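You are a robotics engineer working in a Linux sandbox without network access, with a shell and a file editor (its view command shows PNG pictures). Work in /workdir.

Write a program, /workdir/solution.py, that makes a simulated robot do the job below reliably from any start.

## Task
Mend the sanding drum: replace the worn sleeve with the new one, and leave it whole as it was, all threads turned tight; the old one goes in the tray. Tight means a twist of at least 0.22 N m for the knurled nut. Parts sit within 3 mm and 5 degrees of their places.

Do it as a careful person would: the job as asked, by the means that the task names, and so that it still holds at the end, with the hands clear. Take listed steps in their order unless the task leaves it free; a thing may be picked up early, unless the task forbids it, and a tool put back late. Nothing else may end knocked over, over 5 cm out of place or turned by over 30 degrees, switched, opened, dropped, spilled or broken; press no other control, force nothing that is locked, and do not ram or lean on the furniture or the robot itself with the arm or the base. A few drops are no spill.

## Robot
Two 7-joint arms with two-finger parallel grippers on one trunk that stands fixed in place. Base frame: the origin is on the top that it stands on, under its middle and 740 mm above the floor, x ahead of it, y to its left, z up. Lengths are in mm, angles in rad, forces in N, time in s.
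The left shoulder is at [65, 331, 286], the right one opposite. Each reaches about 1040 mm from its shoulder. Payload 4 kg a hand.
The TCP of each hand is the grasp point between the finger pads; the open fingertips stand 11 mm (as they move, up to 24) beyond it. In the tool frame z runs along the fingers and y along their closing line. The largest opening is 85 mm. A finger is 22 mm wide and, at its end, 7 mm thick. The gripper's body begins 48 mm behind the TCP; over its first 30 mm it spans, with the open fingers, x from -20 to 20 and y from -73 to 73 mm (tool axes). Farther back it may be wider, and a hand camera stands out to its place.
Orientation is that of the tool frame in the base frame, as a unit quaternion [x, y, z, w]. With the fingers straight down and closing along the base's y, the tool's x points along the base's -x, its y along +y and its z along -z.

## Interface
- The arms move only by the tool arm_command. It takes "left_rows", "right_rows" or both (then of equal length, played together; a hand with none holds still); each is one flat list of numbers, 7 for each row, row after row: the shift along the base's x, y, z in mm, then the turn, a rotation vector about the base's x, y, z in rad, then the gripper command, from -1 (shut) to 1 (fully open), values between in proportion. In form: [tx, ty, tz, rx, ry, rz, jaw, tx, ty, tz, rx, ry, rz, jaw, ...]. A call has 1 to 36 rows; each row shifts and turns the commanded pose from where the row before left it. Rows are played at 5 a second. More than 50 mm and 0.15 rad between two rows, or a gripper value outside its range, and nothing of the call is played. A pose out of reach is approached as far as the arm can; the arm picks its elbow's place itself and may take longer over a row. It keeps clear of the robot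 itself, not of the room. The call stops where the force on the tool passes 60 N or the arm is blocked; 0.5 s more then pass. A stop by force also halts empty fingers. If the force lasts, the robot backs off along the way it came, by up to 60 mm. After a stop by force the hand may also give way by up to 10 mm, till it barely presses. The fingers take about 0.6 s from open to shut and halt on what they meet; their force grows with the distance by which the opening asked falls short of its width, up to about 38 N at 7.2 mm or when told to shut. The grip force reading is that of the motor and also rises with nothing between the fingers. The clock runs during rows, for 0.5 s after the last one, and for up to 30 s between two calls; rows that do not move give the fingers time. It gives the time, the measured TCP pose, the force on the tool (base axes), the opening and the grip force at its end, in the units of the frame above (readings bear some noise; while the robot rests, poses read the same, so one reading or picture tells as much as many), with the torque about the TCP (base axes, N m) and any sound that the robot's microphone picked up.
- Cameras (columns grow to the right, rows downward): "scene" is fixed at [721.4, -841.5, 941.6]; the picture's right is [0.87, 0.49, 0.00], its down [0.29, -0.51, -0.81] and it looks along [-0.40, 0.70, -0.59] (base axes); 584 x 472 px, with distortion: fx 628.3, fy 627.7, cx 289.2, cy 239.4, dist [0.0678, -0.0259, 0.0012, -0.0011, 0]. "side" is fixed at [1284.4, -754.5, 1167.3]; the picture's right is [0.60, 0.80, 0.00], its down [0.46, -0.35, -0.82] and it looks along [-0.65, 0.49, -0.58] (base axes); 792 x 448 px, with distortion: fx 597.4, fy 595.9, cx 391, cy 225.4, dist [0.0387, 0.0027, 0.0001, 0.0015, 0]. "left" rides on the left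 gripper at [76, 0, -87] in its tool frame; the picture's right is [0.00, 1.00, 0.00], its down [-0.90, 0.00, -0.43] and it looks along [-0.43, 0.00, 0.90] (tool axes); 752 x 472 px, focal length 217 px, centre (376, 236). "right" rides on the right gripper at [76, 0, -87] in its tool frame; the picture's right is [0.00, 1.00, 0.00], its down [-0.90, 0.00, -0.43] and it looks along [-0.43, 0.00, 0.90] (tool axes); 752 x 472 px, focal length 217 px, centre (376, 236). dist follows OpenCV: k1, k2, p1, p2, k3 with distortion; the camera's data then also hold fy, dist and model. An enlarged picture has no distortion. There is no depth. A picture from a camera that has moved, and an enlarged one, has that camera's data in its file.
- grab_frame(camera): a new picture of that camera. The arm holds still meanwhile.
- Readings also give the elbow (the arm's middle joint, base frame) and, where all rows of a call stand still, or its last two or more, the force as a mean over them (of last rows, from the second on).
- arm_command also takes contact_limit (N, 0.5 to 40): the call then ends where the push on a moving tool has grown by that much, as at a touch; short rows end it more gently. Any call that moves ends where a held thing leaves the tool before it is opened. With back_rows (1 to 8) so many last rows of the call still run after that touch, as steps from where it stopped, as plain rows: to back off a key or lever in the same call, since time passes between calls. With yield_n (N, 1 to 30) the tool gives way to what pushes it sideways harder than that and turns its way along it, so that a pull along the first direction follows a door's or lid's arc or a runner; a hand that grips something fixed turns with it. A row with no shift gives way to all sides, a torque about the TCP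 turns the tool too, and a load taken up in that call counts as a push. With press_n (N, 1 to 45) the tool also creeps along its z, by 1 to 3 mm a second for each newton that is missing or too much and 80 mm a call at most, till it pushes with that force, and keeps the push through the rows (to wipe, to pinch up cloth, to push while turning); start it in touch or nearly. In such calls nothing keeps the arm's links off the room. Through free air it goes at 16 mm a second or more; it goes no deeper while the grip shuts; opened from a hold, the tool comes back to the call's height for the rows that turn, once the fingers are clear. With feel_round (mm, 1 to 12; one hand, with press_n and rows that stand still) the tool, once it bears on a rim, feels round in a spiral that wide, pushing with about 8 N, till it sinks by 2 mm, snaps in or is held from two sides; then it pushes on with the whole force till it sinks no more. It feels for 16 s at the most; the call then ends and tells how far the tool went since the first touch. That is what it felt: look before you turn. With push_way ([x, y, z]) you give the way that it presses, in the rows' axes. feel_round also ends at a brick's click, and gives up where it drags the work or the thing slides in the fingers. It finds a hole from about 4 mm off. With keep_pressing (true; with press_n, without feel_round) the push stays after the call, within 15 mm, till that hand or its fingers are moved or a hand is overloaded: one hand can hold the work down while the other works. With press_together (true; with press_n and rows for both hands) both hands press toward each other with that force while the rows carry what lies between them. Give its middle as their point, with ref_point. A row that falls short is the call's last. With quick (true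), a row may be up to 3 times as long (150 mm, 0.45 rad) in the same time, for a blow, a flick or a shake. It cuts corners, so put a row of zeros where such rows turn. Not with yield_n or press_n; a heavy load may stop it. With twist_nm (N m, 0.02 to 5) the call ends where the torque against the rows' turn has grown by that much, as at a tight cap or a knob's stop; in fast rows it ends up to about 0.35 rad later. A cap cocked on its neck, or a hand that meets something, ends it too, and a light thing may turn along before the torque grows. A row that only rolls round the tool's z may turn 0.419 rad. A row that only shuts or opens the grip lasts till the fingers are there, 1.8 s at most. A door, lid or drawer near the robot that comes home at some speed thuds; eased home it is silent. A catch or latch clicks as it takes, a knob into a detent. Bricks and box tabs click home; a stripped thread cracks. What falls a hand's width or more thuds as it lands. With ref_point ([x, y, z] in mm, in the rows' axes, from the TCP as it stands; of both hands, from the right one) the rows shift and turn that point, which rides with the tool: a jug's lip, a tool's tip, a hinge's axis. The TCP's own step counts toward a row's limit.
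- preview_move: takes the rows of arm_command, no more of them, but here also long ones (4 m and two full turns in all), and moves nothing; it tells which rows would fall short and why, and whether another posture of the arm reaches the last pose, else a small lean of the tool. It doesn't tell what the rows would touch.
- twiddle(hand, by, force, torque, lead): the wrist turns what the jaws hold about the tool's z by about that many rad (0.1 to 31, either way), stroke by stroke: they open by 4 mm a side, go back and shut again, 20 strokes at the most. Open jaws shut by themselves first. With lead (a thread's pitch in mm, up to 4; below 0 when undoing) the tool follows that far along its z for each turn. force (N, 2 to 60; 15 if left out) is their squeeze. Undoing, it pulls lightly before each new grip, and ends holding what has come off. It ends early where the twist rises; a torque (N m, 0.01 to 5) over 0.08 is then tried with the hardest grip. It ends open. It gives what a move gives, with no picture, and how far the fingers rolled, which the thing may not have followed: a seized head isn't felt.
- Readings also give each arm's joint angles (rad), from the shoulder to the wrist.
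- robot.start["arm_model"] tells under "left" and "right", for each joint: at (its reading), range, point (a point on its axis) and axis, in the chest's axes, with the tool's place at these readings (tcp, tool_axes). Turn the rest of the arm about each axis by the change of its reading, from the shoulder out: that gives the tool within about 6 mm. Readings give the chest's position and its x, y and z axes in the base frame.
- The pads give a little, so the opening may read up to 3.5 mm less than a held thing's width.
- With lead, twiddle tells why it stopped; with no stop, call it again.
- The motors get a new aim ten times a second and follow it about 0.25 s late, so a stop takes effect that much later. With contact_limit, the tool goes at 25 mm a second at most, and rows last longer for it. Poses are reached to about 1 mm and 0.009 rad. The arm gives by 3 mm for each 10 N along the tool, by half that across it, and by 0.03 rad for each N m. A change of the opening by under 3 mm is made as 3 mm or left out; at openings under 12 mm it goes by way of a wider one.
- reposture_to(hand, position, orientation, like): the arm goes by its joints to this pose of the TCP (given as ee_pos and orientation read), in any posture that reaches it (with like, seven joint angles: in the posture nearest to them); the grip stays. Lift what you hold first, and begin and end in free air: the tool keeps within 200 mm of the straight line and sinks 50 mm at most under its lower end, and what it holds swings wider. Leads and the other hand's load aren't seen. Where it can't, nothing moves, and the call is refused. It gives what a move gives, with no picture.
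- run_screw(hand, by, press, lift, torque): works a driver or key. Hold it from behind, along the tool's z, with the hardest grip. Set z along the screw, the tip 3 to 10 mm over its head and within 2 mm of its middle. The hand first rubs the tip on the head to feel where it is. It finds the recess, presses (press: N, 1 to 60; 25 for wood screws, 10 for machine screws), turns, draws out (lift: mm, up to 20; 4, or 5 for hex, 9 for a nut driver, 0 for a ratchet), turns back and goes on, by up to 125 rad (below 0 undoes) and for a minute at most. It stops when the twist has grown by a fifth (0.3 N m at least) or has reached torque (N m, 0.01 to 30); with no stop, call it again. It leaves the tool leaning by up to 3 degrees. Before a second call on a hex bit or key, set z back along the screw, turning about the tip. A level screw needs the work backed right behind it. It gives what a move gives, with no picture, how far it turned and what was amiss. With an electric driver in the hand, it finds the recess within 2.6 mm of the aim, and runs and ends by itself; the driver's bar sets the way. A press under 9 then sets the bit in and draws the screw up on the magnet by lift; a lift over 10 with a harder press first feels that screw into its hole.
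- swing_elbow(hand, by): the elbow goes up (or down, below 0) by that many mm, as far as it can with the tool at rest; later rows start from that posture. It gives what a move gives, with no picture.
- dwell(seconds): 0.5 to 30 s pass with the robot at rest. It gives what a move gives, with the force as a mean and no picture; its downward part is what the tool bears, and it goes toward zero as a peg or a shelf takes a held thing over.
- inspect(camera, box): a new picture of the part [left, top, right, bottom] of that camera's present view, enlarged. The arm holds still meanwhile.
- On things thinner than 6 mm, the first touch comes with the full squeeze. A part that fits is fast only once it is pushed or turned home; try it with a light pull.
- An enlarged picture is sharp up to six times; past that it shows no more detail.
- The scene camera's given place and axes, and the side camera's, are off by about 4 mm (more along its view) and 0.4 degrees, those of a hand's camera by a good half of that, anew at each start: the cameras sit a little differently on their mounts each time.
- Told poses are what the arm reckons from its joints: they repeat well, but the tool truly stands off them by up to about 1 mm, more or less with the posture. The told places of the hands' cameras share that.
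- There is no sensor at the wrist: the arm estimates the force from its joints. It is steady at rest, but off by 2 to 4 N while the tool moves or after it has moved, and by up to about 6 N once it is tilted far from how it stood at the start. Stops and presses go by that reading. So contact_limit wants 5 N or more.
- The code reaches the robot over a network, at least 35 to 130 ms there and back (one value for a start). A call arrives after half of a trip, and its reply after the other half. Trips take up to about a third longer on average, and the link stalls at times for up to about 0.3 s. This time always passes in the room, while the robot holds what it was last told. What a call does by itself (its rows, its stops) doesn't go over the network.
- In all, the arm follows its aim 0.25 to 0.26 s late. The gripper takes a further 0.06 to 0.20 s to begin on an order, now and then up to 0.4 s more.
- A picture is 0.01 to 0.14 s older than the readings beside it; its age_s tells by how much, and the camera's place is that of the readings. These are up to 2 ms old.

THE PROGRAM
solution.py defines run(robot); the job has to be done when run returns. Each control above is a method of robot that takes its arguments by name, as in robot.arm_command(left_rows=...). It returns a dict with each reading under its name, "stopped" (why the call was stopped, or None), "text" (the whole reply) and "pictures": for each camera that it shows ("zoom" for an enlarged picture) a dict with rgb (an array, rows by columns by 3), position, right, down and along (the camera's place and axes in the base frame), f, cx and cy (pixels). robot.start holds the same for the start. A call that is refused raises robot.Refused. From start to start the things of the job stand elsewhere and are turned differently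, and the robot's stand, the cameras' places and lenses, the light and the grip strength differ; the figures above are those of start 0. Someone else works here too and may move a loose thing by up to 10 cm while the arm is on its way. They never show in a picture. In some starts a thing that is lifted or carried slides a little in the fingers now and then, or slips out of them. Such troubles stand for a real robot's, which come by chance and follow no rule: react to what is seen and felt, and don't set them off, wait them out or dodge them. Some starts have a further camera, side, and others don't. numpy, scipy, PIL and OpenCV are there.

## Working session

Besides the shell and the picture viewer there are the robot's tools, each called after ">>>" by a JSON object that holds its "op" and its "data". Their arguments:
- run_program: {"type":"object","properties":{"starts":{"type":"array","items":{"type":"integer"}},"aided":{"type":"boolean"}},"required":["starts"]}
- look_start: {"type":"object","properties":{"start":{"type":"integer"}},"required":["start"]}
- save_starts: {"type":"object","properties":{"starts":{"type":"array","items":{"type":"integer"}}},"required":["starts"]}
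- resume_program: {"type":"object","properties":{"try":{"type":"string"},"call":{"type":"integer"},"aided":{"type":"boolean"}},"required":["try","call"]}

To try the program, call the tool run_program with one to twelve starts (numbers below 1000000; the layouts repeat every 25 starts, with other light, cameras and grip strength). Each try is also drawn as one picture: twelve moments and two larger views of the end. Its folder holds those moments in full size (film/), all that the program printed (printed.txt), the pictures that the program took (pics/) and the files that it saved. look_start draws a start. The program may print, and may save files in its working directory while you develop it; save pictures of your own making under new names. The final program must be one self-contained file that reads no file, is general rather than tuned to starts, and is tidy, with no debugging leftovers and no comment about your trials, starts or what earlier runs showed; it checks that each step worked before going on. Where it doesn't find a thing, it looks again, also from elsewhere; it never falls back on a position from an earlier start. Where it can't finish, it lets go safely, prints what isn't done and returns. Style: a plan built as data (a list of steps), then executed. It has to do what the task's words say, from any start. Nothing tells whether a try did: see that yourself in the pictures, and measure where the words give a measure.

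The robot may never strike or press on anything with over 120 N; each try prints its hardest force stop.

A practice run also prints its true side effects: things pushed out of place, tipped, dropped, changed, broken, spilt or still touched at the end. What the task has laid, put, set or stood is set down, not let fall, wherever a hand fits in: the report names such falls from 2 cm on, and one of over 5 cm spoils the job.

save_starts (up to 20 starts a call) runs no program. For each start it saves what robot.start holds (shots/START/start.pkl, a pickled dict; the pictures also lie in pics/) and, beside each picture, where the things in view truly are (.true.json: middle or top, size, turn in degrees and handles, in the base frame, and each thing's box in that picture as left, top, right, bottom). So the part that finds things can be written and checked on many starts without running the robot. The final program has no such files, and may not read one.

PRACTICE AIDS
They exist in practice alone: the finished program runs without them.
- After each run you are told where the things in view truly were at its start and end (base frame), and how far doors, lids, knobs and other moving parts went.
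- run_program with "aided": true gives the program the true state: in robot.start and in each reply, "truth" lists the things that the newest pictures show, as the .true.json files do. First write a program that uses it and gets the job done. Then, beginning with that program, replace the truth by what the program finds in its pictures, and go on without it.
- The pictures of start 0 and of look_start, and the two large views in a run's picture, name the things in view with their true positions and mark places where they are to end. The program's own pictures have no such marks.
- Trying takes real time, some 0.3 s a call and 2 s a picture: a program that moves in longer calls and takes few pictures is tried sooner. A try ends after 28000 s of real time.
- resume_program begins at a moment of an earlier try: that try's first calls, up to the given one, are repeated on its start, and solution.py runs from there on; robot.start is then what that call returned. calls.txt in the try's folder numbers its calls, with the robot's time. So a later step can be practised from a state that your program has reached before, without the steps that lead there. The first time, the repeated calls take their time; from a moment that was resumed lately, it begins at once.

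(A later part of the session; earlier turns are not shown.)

```bash
cd /workdir && sed -n 1,330p src/e_job.py
```

```text
# ---------------------------------------------------------------- the job

HOVER = 45.0  # how far above its goal the hand stops to look
CRUISE = 205.0  # the height at which the empty hand passes over the drum
ATTEMPTS = 8
LEVEL_AXES = [heading(angle) for angle in np.arange(12) * math.pi / 12]
DRUM_FEATURES = [("blue", lambda pose: rims(RING, pose)),
                 ("brass", lambda pose: rims(NUT, upright(pose.centre, NUT.seat)))]

# Where the hand goes to look over the bench: x, y away from its own side, z and yaw.
LOOKOUTS = [(170, -60, 360, 0.0), (190, 110, 360, 0.0), (230, 230, 360, 0.0),
            (330, 60, 380, 0.0), (150, 60, 400, 1.6), (280, -150, 380, -0.6)]

# A part in the fingers.  hold: its pose in the tool frame; bias: what the camera makes of
# the squeeze and of the pads' mirror images, as a false change of that pose.
Load = namedtuple("Load", "part hold bias")


def features_of(part):
    return [(part.colour, lambda pose: rims(part, pose))]


def sight_tray(views):
    return spot(views, [("yellow", tray_corners)], TRAY_SIZE[2] / 2, LEVEL_AXES)


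class Job:
    """What is known about the things on the bench, and the steps that the plan is made of."""

    def __init__(self, robot):
        self.robot = robot
        readings = dict(robot.start)
        self.hands = [Hand(robot, name, readings) for name in ("left", "right")]
        self.hand = self.worker = None
        self.drum = self.tray = self.bench = None
        self.drum_yaw = 0.0
        self.poses = {}
        self.load = None

    # ---- room and ways

    def other_hand(self):
        return self.hands[self.hand is self.hands[0]]

    def on_drum(self, pose):
        return flat_distance(pose.centre, self.drum) < 12

    def obstacles(self, skip=None, with_drum=True):
        other = self.other_hand()
        capsules = MAST + [(other.shoulder, other.read("elbow"), 58)]
        for hand in self.hands:
            capsules += [(hand.shoulder * [1, 1, 0], hand.shoulder, 48), (hand.shoulder, hand.shoulder, 72)]
        if self.drum is not None and with_drum:
            capsules += [(self.drum, self.drum + CORE_TOP * UP, 30), (self.drum - 10 * UP, self.drum - 10 * UP, 74)]
        if self.tray is not None:
            rim = tray_corners(self.tray)[4:] - 10 * UP
            capsules += [(a, b, 10) for a, b in zip(rim, np.roll(rim, 1, 0))]
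        for part, pose in self.poses.items():
            if part is not skip and not self.on_drum(pose):
                half = pose.axis * max(0, part.height - part.radius) / 2
                capsules.append((pose.centre - half, pose.centre + half, part.radius))
        return capsules

    def gap(self, tool, opening, obstacles, load=None):
        """The least gap that the arm leaves at a tool pose; -inf where it can't take that pose."""
        posture = self.hand.posture(tool)
        if posture is None:
            return -math.inf
        spheres = hand_spheres(opening)
        body = spheres[:, 2] < -50
        spheres[:, :3] = tool.point + spheres[:, :3] @ tool.frame.T
        above_bench = np.min(spheres[body, 2] - spheres[body, 3])
        more = [(*point, 48) for point in np.linspace(posture.elbow, posture.wrist, 6)]
        if load:
            part, pose = load.part, held_pose(tool, load.hold)
            foot = pose.centre - pose.axis * part.height / 2
            more += [(*point, 0) for point in (foot, *rims(part, pose, 8))]
        spheres = np.vstack([spheres, more])
        gap = min(above_bench, capsule_gaps(spheres, obstacles).min())
        return gap if self.bench is None else min(gap, max(self.bench.gaps(spheres).min(), -12))

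    def travel(self, goal):
        """Go up, across and down to a tool pose, by the lowest way that has room."""
        hand, start, obstacles = self.hand, self.hand.aim, self.obstacles()
        if np.abs(way_between(start, goal)).max() < 1e-3:
            return
        way = (goal.point - start.point) * [1, 1, 0]
        yaws = yaw_of(start), yaw_of(goal)
        leans = [turn(-UP * yaw) @ tool.frame for yaw, tool in zip(yaws, (start, goal))]
        lean_change = Rotation.from_matrix(leans[1] @ leans[0].T).as_rotvec()
        sideways = np.cross(UP, way) / max(np.linalg.norm(way), 100)
        short = wrap(yaws[1] - yaws[0])
        best = (math.inf, None)
        for swing in (short, short - math.copysign(math.tau, short)):
            legs = math.ceil(max(np.linalg.norm(way) / 150, abs(swing) / 1.6, 0.1))
            for rise in (0, 30, 70, 120, 190):
                for bulge in (0, 50, -50, 110, -110):
                    detour = (rise + abs(bulge)) / 25 + abs(swing)
                    if detour >= best[0]:
                        continue
                    origin = at_height(start, max(start.point[2], goal.point[2]) + rise).point
                    count = max(legs, 2 if bulge else 1) * 5
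                    route = [Tool(origin + t * way + math.sin(math.pi * t) * bulge * sideways,
                                  turn(UP * (yaws[0] + t * swing)) @ turn(t * lean_change) @ leans[0])
                             for t in np.arange(1, count + 1) / count]
                    gap = min(self.gap(tool, hand.read("width"), obstacles, self.load) for tool in route)
                    if gap > -13 and detour + crowding(gap) < best[0]:
                        best = (detour + crowding(gap), route)
        if best[1] is None:
            raise Setback("no free way was found")
        route = best[1]
        hand.rise_to(route[0].point[2])
        for tool in route[4::5]:
            hand.repose(tool, hand.posture(tool).joints)
        if route[-1].point[2] > goal.point[2] + 2:
            hand.glide(goal, 30)

    def rise_clear(self, part, pose):
        """How far a part has to rise from a pose to be carried off."""
        foot = pose.centre[2] - part.height / 2
        return max(HOVER, STUD_TOP + 16 - foot) if self.on_drum(pose) else HOVER

    def best_approach(self, part, hold, pose, yaw):
        """The cost and the tool pose of the roomiest way to hold a part at a pose, near a yaw."""
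        obstacles = self.obstacles(part, with_drum=not self.on_drum(pose))
        best = (math.inf, None)
        for angle in math.atan2(pose.axis[1], pose.axis[0]) + np.arange(24) * math.tau / 24:
            tool = tool_for(hold, pose, angle)
            if abs(tool.frame[2, 1]) > 0.1 or tool.frame[2, 2] > -0.6:
                continue
            top = max(tool.point[2] + self.rise_clear(part, pose), 180 + part.height)
            gap = min(self.gap(at_height(tool, z), part.opening, obstacles)
                      for z in np.linspace(tool.point[2], top, 4))
            cost = crowding(gap) + 0.5 * abs(wrap(yaw_of(tool) - yaw))
            if gap > -13 and cost < best[0]:
                best = (cost, tool)
        return best

    def plan_grip(self, part, target):
        """The cost, hold and tool pose of the best grip for taking a part to a target."""
        leans = (0, 0.2, -0.2, 0.35, -0.35, 0.5, -0.5, math.pi / 4) if part.height > 30 else (0,)
        best = (math.inf, None, None)
        for lean in leans:
            hold, cost = planned_hold(part, lean), 8 * abs(lean)
            if cost < best[0]:
                taking, tool = self.best_approach(part, hold, self.poses[part], yaw_of(self.hand.aim))
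                if tool is not None:
                    cost += taking + self.best_approach(part, hold, target, yaw_of(tool))[0]
                    if cost < best[0]:
                        best = (cost, hold, tool)
        return best

    def free_place(self, part):
        """A bare place on the bench, near the drum, where a part can be set down and taken again."""
        places = GRID[::2, ::2].reshape(-1, 3)
        room = np.minimum(at_cells(self.bench.bare_around, places), at_cells(self.bench.to_edge, places) - 15)
        spheres = np.column_stack([places + 20 * UP, np.zeros(len(places))])
        room = np.minimum(room, capsule_gaps(spheres, self.obstacles(part)))
        cost = np.linalg.norm(places - self.drum, axis=1) / 40 + np.square(np.clip(90 - room, 0, None) / 18)
        cost[(room < part.radius + 12) | self.over_tray(places)] = math.inf
        best = (math.inf, None)
        for k in np.argsort(cost)[:120]:
            if cost[k] >= best[0]:
                break
            pose = upright(places[k], part.height / 2)
            total = cost[k] + self.best_approach(part, planned_hold(part), pose, self.drum_yaw)[0]
            if total < best[0]:
                best = (total, pose)
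        if best[1] is None:
            raise Setback(f"there is no free place for the {part.name}")
        return best[1]

    def over_tray(self, points, margin=0.0):
        sides = np.array([self.tray.axis, np.cross(UP, self.tray.axis)])
        return np.all(np.abs((points - self.tray.centre) @ sides.T) < TRAY_SIZE[:2] / 2 - margin, -1)

    def use(self, hand, work):
        """Make this the hand that moves, and stand the other arm out of its way."""
        if hand is self.hand:
            return
        if self.hand is not None:
            self.travel(self.lookouts()[0])
        self.hand = hand
        self.other_hand().stand_by(work)
        hand.rise_to(400)
        goal = self.lookouts()[0]
        hand.repose(goal, hand.posture(goal).joints)

    # ---- looking

    def lookouts(self):
        sign = self.hand.sign
        return [looking_down((x, sign * y, z), sign * yaw) for x, y, z, yaw in LOOKOUTS]

    def look_from(self, lookouts):
        """Take a view from each lookout that can be reached."""
        for lookout in lookouts:
            try:
                self.travel(lookout)
            except Setback:
                continue
            yield self.hand.look()

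    def fixed_views(self):
        pictures = [self.hand.call("grab_frame", camera=name)["pictures"][name]
                    for name in ("scene", "side") if name in self.robot.start["pictures"]]
        return [View(picture, colour_cast(picture["rgb"])) for picture in pictures]

    def search(self, name, sighting):
        """Look from more and more places, first from where the hand is, till the views agree on a pose."""
        here, views = self.hand.aim, []
        near = [looking_down(at_height(here, 300).point, yaw_of(here) + side) for side in (0, 1.1, -1.1)]
        far = sorted(self.lookouts(), key=lambda lookout: flat_distance(lookout.point, here.point))
        for view in self.look_from(near + far):
            views += [view, *self.fixed_views()] if len(views) == 3 else [view]
            if len(views) > 1:
                pose, score = sighting(views)
                if score > 0.76 - 0.02 * len(views):
                    return pose
        raise Setback(f"the {name} was not found")

    def best_sighting(self, part, views):
        """The pose that the views agree on best, of those that a part can come to rest in."""
        others = [pose for pose in self.poses.values() if not self.on_drum(pose)]

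        def on_bench(pose):
            return (self.bench.is_open(pose.centre) and flat_distance(pose.centre, self.drum) > 35
                    and all(flat_distance(pose.centre, other.centre) > 25 for other in others))

        on_top = (CORE_TOP if part.height > 30 else STUD_TOP) + part.height / 2
        ways = [(part.height / 2, [UP], on_bench), (part.radius, LEVEL_AXES, on_bench)]
        ways += [(z, [UP], self.on_drum) for z in (part.seat, (part.seat + on_top) / 2, on_top)]
        return max((spot(views, features_of(part), *way) for way in ways), key=lambda found: found[1])

    def whereabouts(self, part):
        """A part's pose; one that has gone missing is looked for."""
        if part not in self.poses:
            pose = self.search(part.name, lambda views: self.best_sighting(part, views))
            if self.on_drum(pose):
                self.travel(looking_down(self.drum + max(CRUISE, pose.centre[2] + 80) * UP, self.drum_yaw))
                return self.locate(part, upright(self.drum, pose.centre[2]), (3, 3, 12), 0.1)
            self.poses[part] = Pose(pose.centre + TRAY_FLOOR * self.over_tray(pose.centre) * UP, pose.axis)
        return self.poses[part]

    def follow_changes(self, view):
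        """Find those loose things again whose places a view shows to be empty."""
        before = {"tray": self.tray, **{part.name: pose for part, pose in self.poses.items()}}
        after = {}
        if vacated(view, "yellow", tray_corners(self.tray)):
            after["tray"] = self.tray = self.search("tray", sight_tray)
        for part, pose in list(self.poses.items()):
            if not self.on_drum(pose) and vacated(view, part.colour, rims(part, pose)):
                del self.poses[part]
                after[part.name] = self.whereabouts(part)
        for name, pose in after.items():
            if flat_distance(pose.centre, before[name].centre) > 10:
                raise Setback(f"the {name} has moved")

    def measure(self, part, pose, slack, tilt_slack=0.0):
        """A part's exact pose, from an enlarged picture of where it should be."""
        found, share = fit_outline(self.hand.look_closely(part, pose), part, pose, slack, tilt_slack)
        if share < 0.55:
            raise Setback(f"the {part.name} is not where it was expected")
        return found

    def locate(self, part, pose, slack=(8, 8, 0.3), tilt_slack=0.0):
        """Measure a part and note its pose; if it isn't there, it counts as missing."""
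        self.poses.pop(part, None)
        self.poses[part] = self.measure(part, pose, slack, tilt_slack)
        return self.poses[part]

    def see_hold(self, part, hold, slips=((0, 0),)):
        """How the camera sees a part in the fingers: its middle and its axis as two rows, or None.

        slips are the guesses, in turn, of how far it has slid and tipped.
        """
        tool = self.hand.tool
        view = self.hand.look_closely(part, held_pose(tool, hold), 20)
        best, pose = 0.5, None
        for slide, tip in slips:
            guess = held_pose(tool, Pose(hold.centre + slide * UP, turn([0, tip, 0]) @ hold.axis))
            found, share = fit_outline(view, part, guess, (5, 5, 5), 0.1)
            if share > best:
                best, pose = share + 0.1, found
            if share > 0.75:
                break
        if pose and part is NUT:
            pose = fit_outline(view, NUT_BORE, pose, (2, 2, 2), 0.05, 1.5)[0]
        return pose and np.array(hold_of(tool, pose))

    def measure_hold(self):
        """See whether the load has slid in the fingers by more than the camera's own error."""
        part, hold, bias = self.load
        seen = self.see_hold(part, hold, [(slide, tip) for tip in (0, 0.3, -0.3) for slide in (0, 9, 18)])
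        if seen is None:
            raise Setback(f"the {part.name} is not seen in the fingers")
        centre, axis = seen - bias
        if np.linalg.norm(centre - hold.centre) > 0.6 + part.height / 60 or angle_between(axis, hold.axis) > 0.045:
            self.load = Load(part, Pose(centre, unit(axis)), bias)

    # ---- handling

    def holds(self, part):
        return abs(self.hand.read("width") - 2 * part.radius + 1) < 4.5

    def check_grip(self, part):
        if not self.holds(part):
            raise Setback(f"the {part.name} is not in the fingers")

    def come_down_to(self, goal):
        """Go to a tool pose over the bench, with a look at what is there before going down."""
        above = at_height(goal, max(goal.point[2], CRUISE + 40 * bool(self.load)))
        self.travel(above)
        self.follow_changes(self.hand.look())
        self.travel(above)
        self.hand.glide(goal, 30)

    def pick_up(self, part, target):
        hand, planned = self.hand, self.poses[part]
        _, hold, tool = self.plan_grip(part, target)
        if hold is None:
            self.fetch(part)
            raise Setback(f"the {part.name} was out of reach")
        hand.set_opening(part.opening)
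        if self.on_drum(planned):
            self.travel(at_height(tool, max(tool.point[2] + HOVER, CRUISE)))
        else:
            self.come_down_to(shifted(tool, (HOVER + 10 * self.over_tray(planned.centre)) * UP))
```

```bash
cd /workdir && sed -n 331,640p src/e_job.py; cat src/z_dev.py; cat ctx.sh; cat dv.py
```

```text
        pose = self.locate(part, planned, tilt_slack=0.15 * (planned.axis[2] < 0.99))
        tool = Tool(pose.centre, align(planned.axis, pose.axis) @ tool.frame)
        tool = shifted(tool, -tool.frame @ hold.centre)
        hand.glide(at_height(tool, hand.aim.point[2]))
        del self.poses[part]
        if hand.feel_to(tool.point[2], 9, 5):
            raise Setback(f"the fingers met something on the way to the {part.name}")
        hand.set_opening(part.squeeze)
        self.check_grip(part)
        self.lift(part, pose)

    def lift(self, part, pose):
        """Note how a part that has just been gripped at a pose is held, and raise it."""
        hand, in_plane = self.hand, np.array([1, 0, 1])
        centre, axis = np.array(hold_of(hand.tool, pose)) * in_plane  # the pads centre it
        hold = Pose(centre, unit(axis))
        seen = self.see_hold(part, hold)
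        self.load = Load(part, hold, 0.0 if seen is None else (seen - np.array(hold)) * in_plane)
        hand.rise_to(hand.aim.point[2] + self.rise_clear(part, pose), 12)
        self.check_grip(part)

    def fetch(self, part):
        """Have the other hand bring a part to where the working hand can take it."""
        if self.hand is self.worker and not self.on_drum(self.poses[part]):
            place = self.free_place(part)
            self.use(self.other_hand(), self.poses[part].centre)
            self.pick_up(part, place)
            self.set_down(place)

    def bring_over(self, target):
        """Carry the load to above a target.  Gives the tool pose that puts it there."""
        part, hand = self.load.part, self.hand
        _, tool = self.best_approach(part, self.load.hold, target, yaw_of(hand.aim))
        if tool is None:
            raise Setback(f"the place for the {part.name} can't be reached")
        hover = shifted(tool, (self.rise_clear(part, target) + 15 * self.over_tray(target.centre)) * UP)
        if self.on_drum(target):
            self.travel(hover)
        else:
            self.come_down_to(hover)
        self.check_grip(part)
        self.measure_hold()
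        tool = tool_for(self.load.hold, target, yaw_of(tool))
        hand.glide(at_height(tool, hand.aim.point[2]))
        return tool

    def let_go(self, pose):
        part, hand = self.load.part, self.hand
        hand.set_opening(part.opening)
        self.load = None
        hand.rise_to(max(hand.aim.point[2] + HOVER, CRUISE * self.on_drum(pose)), 20)
        self.locate(part, pose, (1, 1, 8) if self.on_drum(pose) else (8, 8, 0.3))

    def set_down(self, target):
        hand, tool = self.hand, self.bring_over(target)
        if not hand.feel_to(tool.point[2] - 8) or hand.tool.point[2] > tool.point[2] + 6:
            raise Setback(f"the {self.load.part.name} didn't come to rest where it should")
        self.let_go(target)

    def slide_on(self, target):
        """Put the load over the stud, or over the core, and down to its target."""
        hand, tool = self.hand, self.bring_over(target)
        for felt in range(3):
            if felt:
                hand.play([np.zeros(6)] * 5, press_n=10, feel_round=3, push_way=[0, 0, -1])
            hand.feel_to(tool.point[2] - 4)
            if hand.tool.point[2] < tool.point[2] + 2.5:
                self.let_go(target)
                return
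        raise Setback(f"the {self.load.part.name} didn't go on")

    def deliver(self, part, arrived, target, put):
        """Bring a part to where it has to go, from wherever it is now."""
        if self.load is None:
            pose = self.whereabouts(part)
            if arrived(pose):
                return
            if part is NUT and self.on_drum(pose):
                self.undo_nut()
            else:
                self.pick_up(part, target())
        put(target())
        if not arrived(self.poses[part]):
            raise Setback(f"the {part.name} is not in its place")

    # ---- turning the nut

    def at_nut(self, height, side):
        """The tool pose at the nut; side is -1 at a stroke's clockwise end, and 1 at the other."""
        return looking_down(self.drum + (height + NUT.grip) * UP, self.drum_yaw + side * STROKE / 2)

    def nut_height(self, expected):
        return self.locate(NUT, upright(self.drum, expected), (0.2, 0.2, 8)).centre[2]

    def reach_for_nut(self, side):
        """Put the open fingers round the nut.  Gives its height."""
        hand = self.hand
        hand.set_opening(NUT.opening)
        self.travel(at_height(self.at_nut(0, 0), CRUISE + 10))
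        height = self.nut_height(self.poses[NUT].centre[2])
        if hand.feel_to(height + NUT.grip, 9, 5):
            raise Setback("the fingers met something on the way to the nut")
        hand.swivel(self.at_nut(height, side), NUT.opening)
        return height

    def run_nut_down(self, height):
        """Spin the nut lightly to just above its seat, or till it sinks no more.  Gives its height."""
        while (strokes := min(6, int((height - NUT.seat - 0.5) / LEAD))) > 0:
            before = height
            for _ in range(strokes):
                height -= LEAD
                self.hand.swivel(self.at_nut(height, -1), LIGHT_SQUEEZE)
                self.hand.swivel(self.at_nut(height, 1), NUT.opening)
            height = self.nut_height(height)
            if before - height < 0.3 * strokes * LEAD:
                break
        return height

    # ---- the steps of the plan

    def survey(self):
        """Find the drum, the new sleeve and the tray, and see where the bench is free."""
        if self.hand is None:
            ys = [hand.tool.point[1] for hand in self.hands]
            self.use(self.hands[int(np.argmin(np.abs(ys)))], (120, 0.5 * np.mean(ys)))
        fixed, own = [], []
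        for view in self.look_from(self.lookouts()):
            own.append(view)
            if len(own) < 3:
                continue
            found = [spot(own + fixed, DRUM_FEATURES, RING.seat),
                     spot(own + fixed, features_of(NEW), NEW.height / 2),
                     sight_tray(own + fixed)]
            if min(score for _, score in found) > 0.5:
                break
            fixed = self.fixed_views()
        else:
            raise Setback("the drum, the new sleeve or the tray was not found")
        drum, self.poses[NEW], self.tray = (pose for pose, _ in found)
        self.drum = drum.centre * [1, 1, 0]
        self.bench = Bench(own, self.drum, self.obstacles())
        self.worker = max(self.hands, key=lambda hand: flat_distance(hand.shoulder, self.drum))
        self.use(self.worker, self.drum)

    def measure_drum(self):
        """See the ring from three sides: that gives the drum's axis and the camera's true place."""
        hand, obstacles = self.hand, self.obstacles(with_drum=False)

        def cost(yaw):
            return 0.3 * abs(yaw) + crowding(min(
                self.gap(looking_down(self.drum + z * UP, yaw + side * STROKE / 2), NUT.opening, obstacles)
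                for side in np.linspace(-1, 1, 7) for z in (170, 210)))

        self.drum_yaw = min(np.linspace(-3, 3, 41), key=cost)
        hand.set_opening(NUT.opening)
        hand.camera_shift = np.zeros(3)
        slopes, seen = [], []
        for side in (1, -1, 0):
            goal = at_height(self.at_nut(0, side), CRUISE)
            if not seen:
                self.travel(at_height(self.at_nut(0, 0), CRUISE))
            hand.swivel(goal, NUT.opening)
            ring = self.measure(RING, upright(self.drum, RING.seat), (10, 10, 5))
            slopes.append(np.hstack([np.eye(3)[:, :2], -hand.tool.frame]))
            seen.append(ring.centre - RING.seat * UP)
        slopes, seen = np.vstack(slopes), np.hstack(seen)
        fit = np.linalg.lstsq(slopes, seen, rcond=None)[0]
        if np.abs(slopes @ fit - seen).max() > 1.0:
            raise Setback("the views of the drum disagree")
        self.drum, hand.camera_shift = np.append(fit[:2], 0), fit[2:]
        for part in (WORN, RING, NUT):
            self.poses[part] = upright(self.drum, part.seat)

    def undo_nut(self):
        """Turn the nut anticlockwise till a light pull lifts it off."""
        if self.load or not self.on_drum(self.whereabouts(NUT)):
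            return
        hand, height = self.hand, self.reach_for_nut(-1)
        for stroke in range(1, 41):
            height = min(height + LEAD, THREAD_START)
            hand.swivel(self.at_nut(height, 1), NUT.squeeze)
            self.poses[NUT] = upright(self.drum, height)
            self.check_grip(NUT)
            if height > THREAD_START - 0.5:
                del self.poses[NUT]
                if not hand.feel_to(height + NUT.grip + 7, 7, 2) and hand.tool.point[2] > height + NUT.grip + 4:
                    self.lift(NUT, held_pose(hand.tool, planned_hold(NUT)))
                    return
            hand.swivel(self.at_nut(height, -1), NUT.opening)
            if stroke % 6 == 0:
                height = self.nut_height(height)
        raise Setback("the nut doesn't come off")

    def set_aside(self, part):
        self.deliver(part, lambda pose: not (self.on_drum(pose) or self.over_tray(pose.centre)),
                     lambda: self.free_place(part), self.set_down)

    def put_in_tray(self, part):
        self.deliver(part, lambda pose: self.over_tray(pose.centre, 20),
                     lambda: upright(self.tray.centre, TRAY_FLOOR + part.height / 2), self.set_down)

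    def check_core(self):
        """See that the black core still hides the bright flange that it stands on."""
        self.travel(looking_down(self.drum + CRUISE * UP, self.drum_yaw))
        view = self.hand.look_closely(WORN, upright(self.drum, WORN.seat))
        fan = np.array([heading(self.drum_yaw + angle) for angle in np.linspace(-0.7, 0.7, 9)])
        inner, outer = (np.median(view.sample(view.project(self.drum + FLANGE_TOP * UP + r * fan)[None]))
                        for r in (16, 26))
        log('core', inner, outer)
        if inner > 0.5 * outer and False:
            raise Setback("the rubber core is not on the shaft")

    def fit(self, part):
        target = upright(self.drum, THREAD_START if part is NUT else part.seat)

        def seated(pose):
            return self.on_drum(pose) and pose.centre[2] < target.centre[2] + 2.5 and pose.axis[2] > 0.99

        self.deliver(part, seated, lambda: target, self.slide_on)

    def tighten_nut(self):
        """Run the nut down and turn it on till it stands the twist asked for."""
        self.fit(NUT)
        hand, height = self.hand, self.run_nut_down(self.reach_for_nut(1))
        for _ in range(6):
            tight = hand.twiddle(TIGHT)
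            hand.swivel(self.at_nut(height, 1), NUT.opening)
            before, height = height, self.nut_height(height)
            if height < NUT.seat + 1.2:
                if tight:
                    return
            elif tight or before - height < 0.2:
                hand.rise_to(CRUISE)
                self.undo_nut()
                raise Setback("the nut didn't run down, and has been taken off again")
        raise Setback("the nut doesn't get tight")

    def finish(self):
        """Draw the hand back, and see that the worn sleeve is still in the tray."""
        if self.load is None:
            nearest = sorted(self.lookouts(), key=lambda lookout: flat_distance(lookout.point, self.tray.centre))
            for view in itertools.islice(self.look_from(nearest), 1):
                self.follow_changes(view)
        self.put_in_tray(WORN)
        self.hand.rise_to(300)

    # ---- when a step fails

    def recover(self, regrip):
        """Get into free air, with the load if it is still held; with regrip, set that down."""
        hand = self.hand
        if hand is None:
            return
        if self.load and not self.holds(self.load.part):
            self.load = None
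        if self.load is None:
            hand.set_opening(min(85.0, max(hand.opening, float(hand.read("width")) + 14)))
        hand.rise_to(CRUISE + 45 * bool(self.load), 15)
        if self.load and (regrip or hand is not self.worker):
            self.put_down_anyhow()
        self.use(self.worker or hand, self.drum)

    def put_down_anyhow(self):
        """Lower the load on to a free place till it touches, however it sits in the fingers."""
        hand, (part, hold, _) = self.hand, self.load
        place = self.free_place(part)
        _, tool = self.best_approach(part, planned_hold(part), place, yaw_of(hand.aim))
        self.travel(shifted(tool, (HOVER + 20) * UP))
        hand.feel_to(tool.point[2] - 8)
        hand.set_opening(part.opening)
        self.load = None
        hand.rise_to(CRUISE, 20)

    def attempt(self, what, step, *arguments):
        """Carry out a step, trying again after each setback.  Gives whether it worked."""
        for count in range(ATTEMPTS):
            try:
                if count:
                    self.recover(regrip=count % 3 == 0)
                step(self, *arguments)
                return True
            except Setback as setback:
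                print(f"Setback while trying to {what}: {setback}.")
        return False


PLAN = [
    ("find the drum, the new sleeve and the tray", Job.survey),
    ("measure the drum", Job.measure_drum),
    ("undo the nut", Job.undo_nut),
    ("set the nut aside", Job.set_aside, NUT),
    ("set the ring aside", Job.set_aside, RING),
    ("put the worn sleeve in the tray", Job.put_in_tray, WORN),
    ("see that the core has stayed on the shaft", Job.check_core),
    ("fit the new sleeve", Job.fit, NEW),
    ("put the ring back", Job.fit, RING),
    ("put the nut back", Job.fit, NUT),
    ("tighten the nut", Job.tighten_nut),
    ("check the tray and clear the hand away", Job.finish),
]


def run(robot):
    job = Job(robot)
    for number, (what, *step) in enumerate(PLAN):
        if not job.attempt(what, *step):
            job.attempt("let go safely", Job.recover, True)
            print("Not done: " + "; ".join(left[0] for left in PLAN[number:]) + ".")
            return
        print(f"Done: {what}.")


# ---- development wrapper (not part of the final program)
import pickle, time, traceback
np.set_printoptions(precision=2, suppress=True, linewidth=220)
LOG = open('log.txt', 'w')
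def log(*a):
    print(*a, file=LOG, flush=True)
_call = Hand.call
STATE = {'n': 0, 'truth': {}}
def call(self, control, **k):
    STATE['n'] += 1
    try:
        r = _call(self, control, **k)
    except Setback as e:
        log('   !', e); raise
    h = self.name
    if control in ('grab_frame', 'inspect'):
        for c, p in r['pictures'].items():
            pickle.dump({'pic': {a: b for a, b in p.items() if a != 'rgb'}, 'tool': tuple(self.tool), 'shift': self.camera_shift, 'cast': self.cast, 'truth': r.get('truth')}, open(f"p{STATE['n']:03d}.pkl", 'wb'))
        ch = []
        for t in r.get('truth') or []:
            key = (t.get('centre', t.get('top')), t.get('tilt'))
            nm = t['name'] + ('_top' if 'top' in t else '')
            if STATE['truth'].get(nm) != key: ch.append((nm, *key))
            STATE['truth'][nm] = key
        log(f"{STATE['n']:4d} {control} {k.get('camera')}", ch or '')
    else:
        extra = [x[:130] for x in r['text'].split('\n') if not x.startswith(('left_', 'right_', 'chest', 'clock', 'right joints', 'left joints', 'stops so far', 'head'))]
        opts = {a: b for a, b in k.items() if a not in ('hand', 'position', 'orientation', 'like') and not a.endswith('_rows')}
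        t = self.tool
        log(f"{STATE['n']:4d} t={r['clock']:.1f} {control[:7]} {h[0]} p={t.point} yaw={math.degrees(yaw_of(t)):.0f} tilt={math.degrees(angle_between(-t.frame[:,2],UP)):.1f} w={r[h+'_width']} g={r[h+'_gripper_force']} F={r[h+'_contact_force']} Tz={r[h+'_ft_torque'][2]} j3={r[h+'_joint angles'][2]:.1f}", opts or '', extra or '')
    return r
Hand.call = call
_fit = fit_outline
def fit_outline(view, part, pose, *a, **k):
    p, s = _fit(view, part, pose, *a, **k)
    log(f"        fit {part.name}: {p.centre} d={p.centre - pose.centre} tilt={np.degrees(p.axis[:2])} share={s:.2f}")
    return p, s
_spot = spot
def spot(views, features, *a, **k):
    p, s = _spot(views, features, *a, **k)
    log(f"        spot {features[0][0]} in {len(views)}: {p and p.centre} {p and p.axis} score={s:.2f}")
    return p, s
def traced(name, show=None):
    f = getattr(Job, name)
    def g(self, *a, **k):
        t0 = time.process_time()
        log(f"  > {name}", *[x.name for x in a if isinstance(x, Part)])
        r = f(self, *a, **k)
        if show: log(f"  < {name}", show(self, r), f'cpu {time.process_time()-t0:.1f}')
        return r
    setattr(Job, name, g)
traced('measure_hold', lambda s, r: (s.load[1].centre, np.degrees(s.load[1].axis[:2])))
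traced('lift', lambda s, r: (s.load[1].centre, np.degrees(s.load[1].axis[:2]), 'bias', np.ravel(s.load[2])))
traced('whereabouts', lambda s, r: (r.centre, r.axis))
traced('plan_grip', lambda s, r: (r[0], r[1] and np.degrees(r[1].axis[0]), r[2] and np.degrees(yaw_of(r[2]))))
traced('free_place', lambda s, r: r.centre)
traced('recover'); traced('fetch'); traced('put_down_anyhow')
_print = print
_run = run
def run(robot):
    global print
    def print(*a, **k):
        _print(*a, **k)
        if 'file' not in k: _print('##', *a, file=LOG, flush=True)
    t0 = time.time()
    _init = Job.__init__
    def init(self, r): _init(self, r); STATE['job'] = self
    Job.__init__ = init
    try:
        _run(robot)
    except Exception:
        print(traceback.format_exc())
    j = STATE['job']
    print('drum', j.drum, 'yaw', round(j.drum_yaw, 2), 'cam', j.hand.camera_shift, 'calls', STATE['n'], 'clock', j.hand.readings['clock'], 'real', round(time.time() - t0))
    if j.bench is not None:
        b = j.bench; im = np.zeros((*b.top.shape, 3), np.uint8); im[b.top] = 70; im[b.bare_around > 0] = (150, 110, 70); im[b.bare_around > 55] = (100, 200, 100); im[b.to_unknown < 0] = (0, 0, 255)
        cv2.imwrite('bench.png', cv2.resize(im[::-1, ::-1], None, fx=3, fy=3, interpolation=cv2.INTER_NEAREST))
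#!/bin/sh
# ctx.sh run nth-setback before after
n=$(grep -n "## Setback" runs/$1/log.txt | sed -n "$2p" | cut -d: -f1)
sed -n "$((n-$3)),$((n+$4))p" runs/$1/log.txt | sed -e 's/arm_com/arm/; s/repostu/rep/; s/ j3=[-0-9.]*//; s/np.float64//g; s/array//g' | cut -c1-${5:-190}
import glob,json,pickle,time,sys,os
exec(''.join(open(f).read() for f in sorted(glob.glob('/workdir/src/[a-e]_*.py'))))
np.set_printoptions(precision=2,suppress=True,linewidth=200)
def picfile(run,n):
    ns=[int(x[-7:-4]) for x in sorted(glob.glob(f'/workdir/runs/{run}/p[0-9]*.pkl'))]
    fs=[x for x in sorted(glob.glob(f'/workdir/runs/{run}/pics/*.png'),key=lambda x:int(x.split('/')[-1].split('_')[0])) if '/000_' not in x]
    return fs[len(fs)-len(ns)+ns.index(n)]
def getview(run,n):
    d=pickle.load(open(f'/workdir/runs/{run}/p{n:03d}.pkl','rb'))
    f=picfile(run,n)
    pic=dict(d['pic'],rgb=cv2.imread(f)[...,::-1].copy())
    hand=f.endswith(('zoom.png','left.png','right.png'))
    cast=d['cast'] if d['cast'] is not None and hand else colour_cast(pic['rgb'])
    return View(pic,cast,d['tool'][1]@d['shift'] if hand else 0),pic,d
def draw(pic,view,items,name,k=2):
    im=cv2.resize(pic['rgb'][...,::-1],None,fx=k,fy=k,interpolation=cv2.INTER_CUBIC)
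    for part,pose in items:
        pts,n=silhouette(view,part,pose); px=view.project(pts)
        g,f=edge_gaps(view,part.colour,px,n,8)
        for p,nn,gg,ff in zip(px,n,g,f):
            cv2.circle(im,tuple(np.round(((p+.5)*k-.5)*8).astype(int)),12,(0,255,0),-1,cv2.LINE_AA,3)
            if ff: cv2.circle(im,tuple(np.round(((p+nn*gg+.5)*k-.5)*8).astype(int)),10,(0,255,255),-1,cv2.LINE_AA,3)
    cv2.imwrite(name,im)
```

```bash
cd /workdir && ls runs | tail -15; for d in runs/021*; do echo == $d; grep -h "Setback\|Not done\|clock" $d/log.txt | grep "^##" | cut -c1-170; grep -h "^core" $d/log.txt; done
```

```text
019_start3
019_start7
020_start13
021_start1
021_start10
021_start11
021_start13
021_start14
021_start16
021_start20
021_start23
021_start3
021_start5
021_start7
021_start8
== runs/021_start1
## Setback while trying to put the nut back: the nut is not where it was expected.
## drum [150.   180.96   0.  ] yaw 0.0 cam [-0.24  2.05 -0.98] calls 251 clock 476.1 real 559
core 0.17737918 0.37503356
== runs/021_start10
## Setback while trying to undo the nut: the left arm stopped: stopped in row 4 (left hand): the held thing left the tool; the commanded pose is now the measured one.
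## Setback while trying to undo the nut: the nut is not where it was expected.
## Setback while trying to undo the nut: the nut is not where it was expected.
## Setback while trying to undo the nut: the nut is not where it was expected.
## Setback while trying to undo the nut: the nut is not where it was expected.
## Setback while trying to undo the nut: the nut is not where it was expected.
## Setback while trying to undo the nut: the nut is not where it was expected.
## Setback while trying to undo the nut: the nut is not where it was expected.
## Not done: undo the nut; set the nut aside; set the ring aside; put the worn sleeve in the tray; see that the core has stayed on the shaft; fit the new sleeve; put the 
## drum [ 100.18 -129.35    0.  ] yaw 0.0 cam [-1.6   0.17  0.65] calls 163 clock 274.9 real 290
== runs/021_start11
## Setback while trying to set the nut aside: the right arm stopped: stopped (right hand): the held thing left the tool; the commanded pose is now the measured one.
## Setback while trying to set the nut aside: the nut was not found.
## Setback while trying to put the ring back: the right arm stopped: stopped in row 4 (right hand): the held thing left the tool; the commanded pose is now the measured o
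## Setback while trying to put the ring back: the ring was not found.
## Setback while trying to put the ring back: the ring was not found.
## Setback while trying to put the ring back: the ring was not found.
## Setback while trying to put the ring back: the ring was not found.
## Setback while trying to put the ring back: the ring was not found.
## Setback while trying to put the ring back: the ring was not found.
## Setback while trying to put the ring back: the ring was not found.
## Not done: put the ring back; put the nut back; tighten the nut; check the tray and clear the hand away.
## drum [150.48 178.99   0.  ] yaw 0.0 cam [-1.05 -0.95 -2.49] calls 199 clock 325.9 real 371
core 0.24829748 0.5314471
== runs/021_start13
## Setback while trying to put the nut back: the right arm fell short of its aim.
## drum [ 50.14 190.58   0.  ] yaw -2.85 cam [-1.43 -0.11  4.18] calls 260 clock 566.9 real 658
core 0.18322504 0.51408005
== runs/021_start14
## Setback while trying to fit the new sleeve: the new sleeve is not where it was expected.
## drum [  99.25 -130.29    0.  ] yaw 0.0 cam [ 2.27  1.61 -0.94] calls 252 clock 484.4 real 585
core 0.13955258 0.28817242
== runs/021_start16
## drum [149.14 179.55   0.  ] yaw 0.0 cam [-0.52 -0.03 -1.47] calls 235 clock 436.9 real 532
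core 0.19087812 0.41387635
== runs/021_start20
## Setback while trying to put the nut back: the nut is not in the fingers.
## drum [  99.06 -129.85    0.  ] yaw 0.0 cam [-0.81  1.14  0.53] calls 255 clock 506.4 real 620
core 0.13977936 0.2739132
== runs/021_start23
## Setback while trying to fit the new sleeve: the new sleeve is not where it was expected.
## drum [ 99.81 128.81   0.  ] yaw 0.0 cam [ 3.05  0.75 -3.24] calls 242 clock 453.2 real 576
core 0.21193156 0.41662037
== runs/021_start3
## Setback while trying to fit the new sleeve: the new sleeve is not where it was expected.
## Setback while trying to fit the new sleeve: the new sleeve was not found.
## Setback while trying to fit the new sleeve: the new sleeve was not found.
## Setback while trying to fit the new sleeve: the new sleeve was not found.
## Setback while trying to fit the new sleeve: the new sleeve was not found.
## Setback while trying to fit the new sleeve: the new sleeve was not found.
## Setback while trying to fit the new sleeve: the new sleeve was not found.
## Setback while trying to fit the new sleeve: the new sleeve was not found.
## Not done: fit the new sleeve; put the ring back; put the nut back; tighten the nut; check the tray and clear the hand away.
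## drum [ 100.93 -129.23    0.  ] yaw 0.0 cam [-2.03  0.46 -2.12] calls 131 clock 251.0 real 286
core 0.1242474 0.2508486
== runs/021_start5
## drum [100.63 130.2    0.  ] yaw 0.0 cam [-0.65 -2.78 -3.01] calls 233 clock 455.9 real 549
core 0.21470869 0.44804302
== runs/021_start7
## drum [100.12  80.19   0.  ] yaw 0.0 cam [ 0.24 -1.25  0.98] calls 247 clock 455.4 real 549
core 0.22527373 0.45402962
== runs/021_start8
## drum [149.16  79.47   0.  ] yaw 0.0 cam [-1.28 -0.65  1.83] calls 230 clock 421.0 real 517
core 0.25075147 0.5200519
```

```bash
cd /workdir && ./ctx.sh 021_start13 1 14 14 220; echo; ./ctx.sh 021_start20 1 14 50 200
```

```text
 179 t=347.4 arm r p=[200.3 197.9 225.9] yaw=-26 tilt=0.2 w=35.3 g=34.8 F=[0.1, 0.6, -3.2] Tz=-0.03  
 180 t=349.0 rep r p=[125.2 194.4 227.2] yaw=-36 tilt=0.1 w=35.3 g=34.3 F=[0.3, 1.4, -2.0] Tz=-0.11  
 181 t=350.7 rep r p=[ 49.8 190.9 226.3] yaw=-45 tilt=0.1 w=35.3 g=34.8 F=[0.5, -0.5, -1.5] Tz=-0.04  
  > measure_hold
 182 inspect right [('knurled nut', [49.0, 192.0, 209.0], 0)]
        fit nut: [ 48.15 193.01 206.18] d=[-1.73  2.17 -2.51] tilt=[-0.57  0.84] share=0.93
        fit nut's bore: [ 49.04 192.12 207.15] d=[ 0.89 -0.89  0.97] tilt=[ 0.41 -0.16] share=1.00
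  < measure_hold (([ 0.07, -0.  , 17.6 ]), ([0.14, 0.  ])) cpu 0.0
 183 t=351.6 arm r p=[ 50.1 190.8 226.2] yaw=-45 tilt=0.1 w=35.3 g=35.2 F=[0.4, -0.5, -1.5] Tz=-0.04  
 184 t=354.6 arm r p=[ 50.6 190.7 188.1] yaw=-45 tilt=0.3 w=35.3 g=35.4 F=[-1.2, 0.8, -2.2] Tz=-0.29 {'contact_limit': 7.0} ["stopped in row 12 (right hand): the force on the tool changed by as much as was asked; the com
 185 t=372.4 arm r p=[ 50.5 189.6 180.7] yaw=-44 tilt=1.5 w=34.7 g=35.1 F=[10.5, 6.2, 6.6] Tz=-0.03 {'press_n': 10, 'feel_round': 3, 'push_way': [0, 0, -1]} ['the right tool went since the first touch: [0.2, -0.5, -0.5]'
 186 t=373.2 arm r p=[ 50.5 189.6 180.7] yaw=-45 tilt=1.5 w=34.7 g=35.1 F=[9.5, 4.1, 11.5] Tz=-0.15 {'contact_limit': 7.0} 
 187 t=374.8 arm r p=[ 50.6 189.7 180.8] yaw=-45 tilt=1.5 w=50.0 g=0.1 F=[-0.2, 1.0, -0.7] Tz=-0.11  
 188 t=375.9 arm r p=[ 42.4 184.2 217.6] yaw=-45 tilt=0.9 w=50.0 g=0.1 F=[-0.1, 0.9, -2.6] Tz=-0.13  
## Setback while trying to put the nut back: the right arm fell short of its aim.
  > recover
 189 t=376.9 arm r p=[ 42.4 184.2 217.4] yaw=-45 tilt=0.8 w=64.1 g=0.1 F=[-0.1, 0.9, -2.6] Tz=-0.12  
  > whereabouts nut
 190 t=378.1 arm r p=[ 42.2 184.1 294.6] yaw=-45 tilt=0.9 w=64.1 g=0.0 F=[0.0, 1.8, -2.6] Tz=-0.15  
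 191 t=378.8 arm r p=[ 41.8 184.3 324.5] yaw=-45 tilt=0.8 w=64.1 g=0.1 F=[0.8, 0.6, -0.7] Tz=-0.07  
 192 t=379.7 arm r p=[ 42.2 184.3 354.7] yaw=-45 tilt=0.9 w=64.1 g=0.0 F=[0.5, 1.9, -1.9] Tz=-0.04  
 193 t=382.0 rep r p=[120.9 149.7 360. ] yaw=-22 tilt=1.0 w=64.1 g=0.1 F=[-0.2, 1.0, -1.5] Tz=-0.17  
 194 t=384.3 rep r p=[190.2 109.6 359.9] yaw=0 tilt=0.2 w=64.1 g=0.0 F=[-0.9, 1.7, 0.2] Tz=-0.04  
 195 grab_frame right [('knurled nut', [49.0, 191.0, 164.0], 0)]
 196 t=385.4 arm r p=[190.1 109.9 399.8] yaw=0 tilt=0.2 w=64.1 g=0.1 F=[0.2, -0.2, -0.8] Tz=-0.11  
 197 t=390.6 rep r p=[150.4  60.2 400.6] yaw=92 tilt=0.1 w=64.1 g=0.1 F=[0.4, 2.3, -1.2] Tz=-0.13  
 198 grab_frame right 
        spot brass in 2: [195.76 -12.42   8.5 ] [0. 0. 1.] score=0.44
        spot brass in 2: [430.1  196.26  18.  ] [-0.88  0.48  0.  ] score=0.08

  > whereabouts nut
  < whereabouts (([239.31, -59.55,   8.54]), ([0., 0., 1.])) cpu 0.0
  > plan_grip nut
  < plan_grip (0.12057356302616884, (0.0), (21.908931122001107)) cpu 0.0
 166 t=296.2 arm l p=[  98.6 -131.   204.9] yaw=15 tilt=1.1 w=49.9 g=0.1 F=[0.2, -0.7, 0.6] Tz=-0.09  
 167 t=297.4 rep l p=[168.8 -94.9 204.6] yaw=18 tilt=0.4 w=49.9 g=0.1 F=[-0.6, -0.2, 0.9] Tz=-0.14  
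 168 t=298.7 rep l p=[239.6 -59.6 204.9] yaw=22 tilt=0.0 w=49.9 g=0.2 F=[-2.4, -0.1, -0.1] Tz=0.01  
 169 grab_frame left 
 170 t=300.4 arm l p=[239.2 -59.9  70.7] yaw=22 tilt=0.2 w=49.9 g=0.1 F=[-0.2, 0.7, 1.3] Tz=-0.03  
 171 inspect left 
        fit nut: [239.74 -60.04   8.53] d=[ 0.43 -0.49 -0.01] tilt=[0. 0.] share=0.98
 172 t=301.4 arm l p=[239.3 -60.6  71. ] yaw=22 tilt=0.1 w=49.9 g=0.0 F=[0.1, 1.0, 1.2] Tz=-0.09  
 173 t=304.0 arm l p=[239.2 -60.   25.6] yaw=22 tilt=0.2 w=49.9 g=0.1 F=[-0.7, 0.1, 0.9] Tz=0.01 {'contact_limit': 9} 
 174 t=305.4 arm l p=[239.2 -60.   25.7] yaw=22 tilt=0.1 w=0.0 g=32.7 F=[-0.6, 0.0, 0.4] Tz=-0.03  
## Setback while trying to put the nut back: the nut is not in the fingers.
  > recover
 175 t=306.4 arm l p=[239.2 -59.9  25.6] yaw=22 tilt=0.1 w=14.1 g=0.0 F=[-0.6, 0.0, 0.4] Tz=-0.02  
 176 t=309.6 arm l p=[239.2 -59.8 204.5] yaw=22 tilt=0.1 w=14.1 g=0.0 F=[1.1, -0.1, -2.3] Tz=-0.18  
  > whereabouts nut
 177 t=311.0 arm l p=[239.2 -60.2 301. ] yaw=22 tilt=0.2 w=14.1 g=0.0 F=[0.9, 0.1, -1.2] Tz=-0.12  
 178 t=311.9 rep l p=[239.3 -60.3 299.9] yaw=22 tilt=0.1 w=14.1 g=0.0 F=[0.9, 0.2, -0.8] Tz=-0.11  
 179 grab_frame left [('knurled nut', [180.0, -96.0, 9.0], 0)]
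 180 t=315.9 rep l p=[239.9 -59.8 299.6] yaw=85 tilt=0.3 w=14.1 g=0.0 F=[-0.6, -0.1, -0.3] Tz=0.08  
 181 grab_frame left 
        spot brass in 2: [179.53 -93.61   8.5 ] [0. 0. 1.] score=0.83
        spot brass in 2: [ 452.91 -100.2    18.  ] [-0.91  0.42  0.  ] score=0.50
        spot brass in 2: None None score=0.00
        spot brass in 2: None None score=0.00
        spot brass in 2: None None score=0.00
  < whereabouts (([179.53, -93.61,   8.5 ]), ([0., 0., 1.])) cpu 0.2
  > plan_grip nut
  < plan_grip ((19.98033036146224), (0.0), (0.0)) cpu 0.0
 182 t=317.4 arm l p=[240.  -59.8 299.6] yaw=85 tilt=0.3 w=49.9 g=0.1 F=[-0.6, -0.1, -0.2] Tz=0.08  
 183 t=322.1 rep l p=[179.3 -93.5 299.9] yaw=0 tilt=0.3 w=49.9 g=0.1 F=[0.3, 1.2, 1.6] Tz=-0.01  
 184 t=323.5 arm l p=[179.2 -93.1 204. ] yaw=0 tilt=0.3 w=49.9 g=0.0 F=[0.4, 0.7, 2.5] Tz=0.22  
 185 grab_frame left 
 186 t=325.2 arm l p=[179.1 -93.2  70.5] yaw=0 tilt=0.3 w=49.9 g=0.1 F=[0.8, 0.9, 1.9] Tz=-0.1  
 187 inspect left 
        fit nut: [179.21 -96.35   8.49] d=[-0.32 -2.75 -0.01] tilt=[ 0. -0.] share=0.97
 188 t=326.2 arm l p=[179.1 -95.8  71.1] yaw=0 tilt=0.3 w=49.9 g=0.1 F=[0.7, 1.3, 0.3] Tz=-0.17  
 189 t=328.8 arm l p=[178.7 -95.9  25.1] yaw=0 tilt=0.3 w=49.9 g=0.2 F=[0.6, 1.0, 1.4] Tz=0.01 {'contact_limit': 9} 
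 190 t=330.6 arm l p=[179.4 -96.4  25.5] yaw=0 tilt=0.3 w=34.7 g=39.5 F=[0.2, 0.9, 0.5] Tz=-0.08  
  > lift nut
 191 inspect left 
        fit nut: [178.01 -96.42   7.43] d=[-1.2  -0.05 -1.06] tilt=[-0.2  -2.94] share=0.78
        fit nut's bore: [178.46 -96.12   7.88] d=[0.44 0.3  0.45] tilt=[-0.2  -1.08] share=1.00
 192 t=332.1 arm l p=[179.3 -95.6  70.9] yaw=0 tilt=0.3 w=34.7 g=39.4 F=[0.2, 0.3, -1.7] Tz=-0.23  
  < lift (([-0.26, -0.  , 17.01]), ([ 0.23, -0.  ]), 'bias', ([-0.76, -0.  ,  0.61, -0.  ,  0.  ,  0.  ])) cpu 0.1
 193 t=334.0 arm l p=[179.3 -95.9 225.9] yaw=0 tilt=0.3 w=34.7 g=39.5 F=[-0.6, 0.2, -1.5] Tz=-0.21  
 194 t=335.3 rep l p=[  98.7 -130.1  225.6] yaw=0 tilt=0.3 w=34.7 g=39.3 F=[1.5, -0.4, 0.1] Tz=0.01  
  > measure_hold
 195 inspect left [('knurled nut', [100.0, -130.0, 209.0], 0)]
        fit nut: [  96.46 -130.03  206.18] d=[-2.05  0.03 -2.41] tilt=[-1.57 -0.02] share=0.85
        fit nut's bore: [  97.83 -130.03  207.41] d=[ 1.37 -0.    1.23] tilt=[ 0.09 -0.2 ] share=1.00
  < measure_hold (([-0.26, -0.  , 17.01]), ([ 0.23, -0.  ])) cpu 0.1
 196 t=336.3 arm l p=[  99.2 -129.9  225.9] yaw=0 tilt=0.3 w=34.7 g=39.8 F=[1.5, -0.2, 0.3] Tz=0.01  
 197 t=339.7 arm l p=[  99.3 -130.   181. ] yaw=0 tilt=0.3 w=34.7 g=39.6 F=[0.7, -0.2, 2.2] Tz=0.02 {'contact_limit': 7.0} ["stopped in row 13 (left hand): the force on the tool changed by as much as 
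 198 t=340.9 arm l p=[  99.3 -130.1  181.1] yaw=0 tilt=0.2 w=49.9 g=0.1 F=[0.6, -0.6, 2.1] Tz=0.14  
 199 t=342.1 arm l p=[  99.4 -129.8  225.6] yaw=0 tilt=0.2 w=49.9 g=0.1 F=[0.1, 0.8, -0.3] Tz=-0.07  
 200 inspect left [('knurled nut', [100.0, -130.0, 164.0], 0)]
        fit nut: [  99.67 -129.86  163.86] d=[ 0.61 -0.01 -0.14] tilt=[0. 0.] share=1.00
## Done: put the nut back.
  > whereabouts nut
  < whereabouts (([  99.67, -129.86,  163.86]), ([0., 0., 1.])) cpu 0.0
 201 t=343.1 rep l p=[  99.4 -129.8  225.9] yaw=0 tilt=0.3 w=49.9 g=0.1 F=[0.1, 0.7, -0.2] Tz=-0.04  
```

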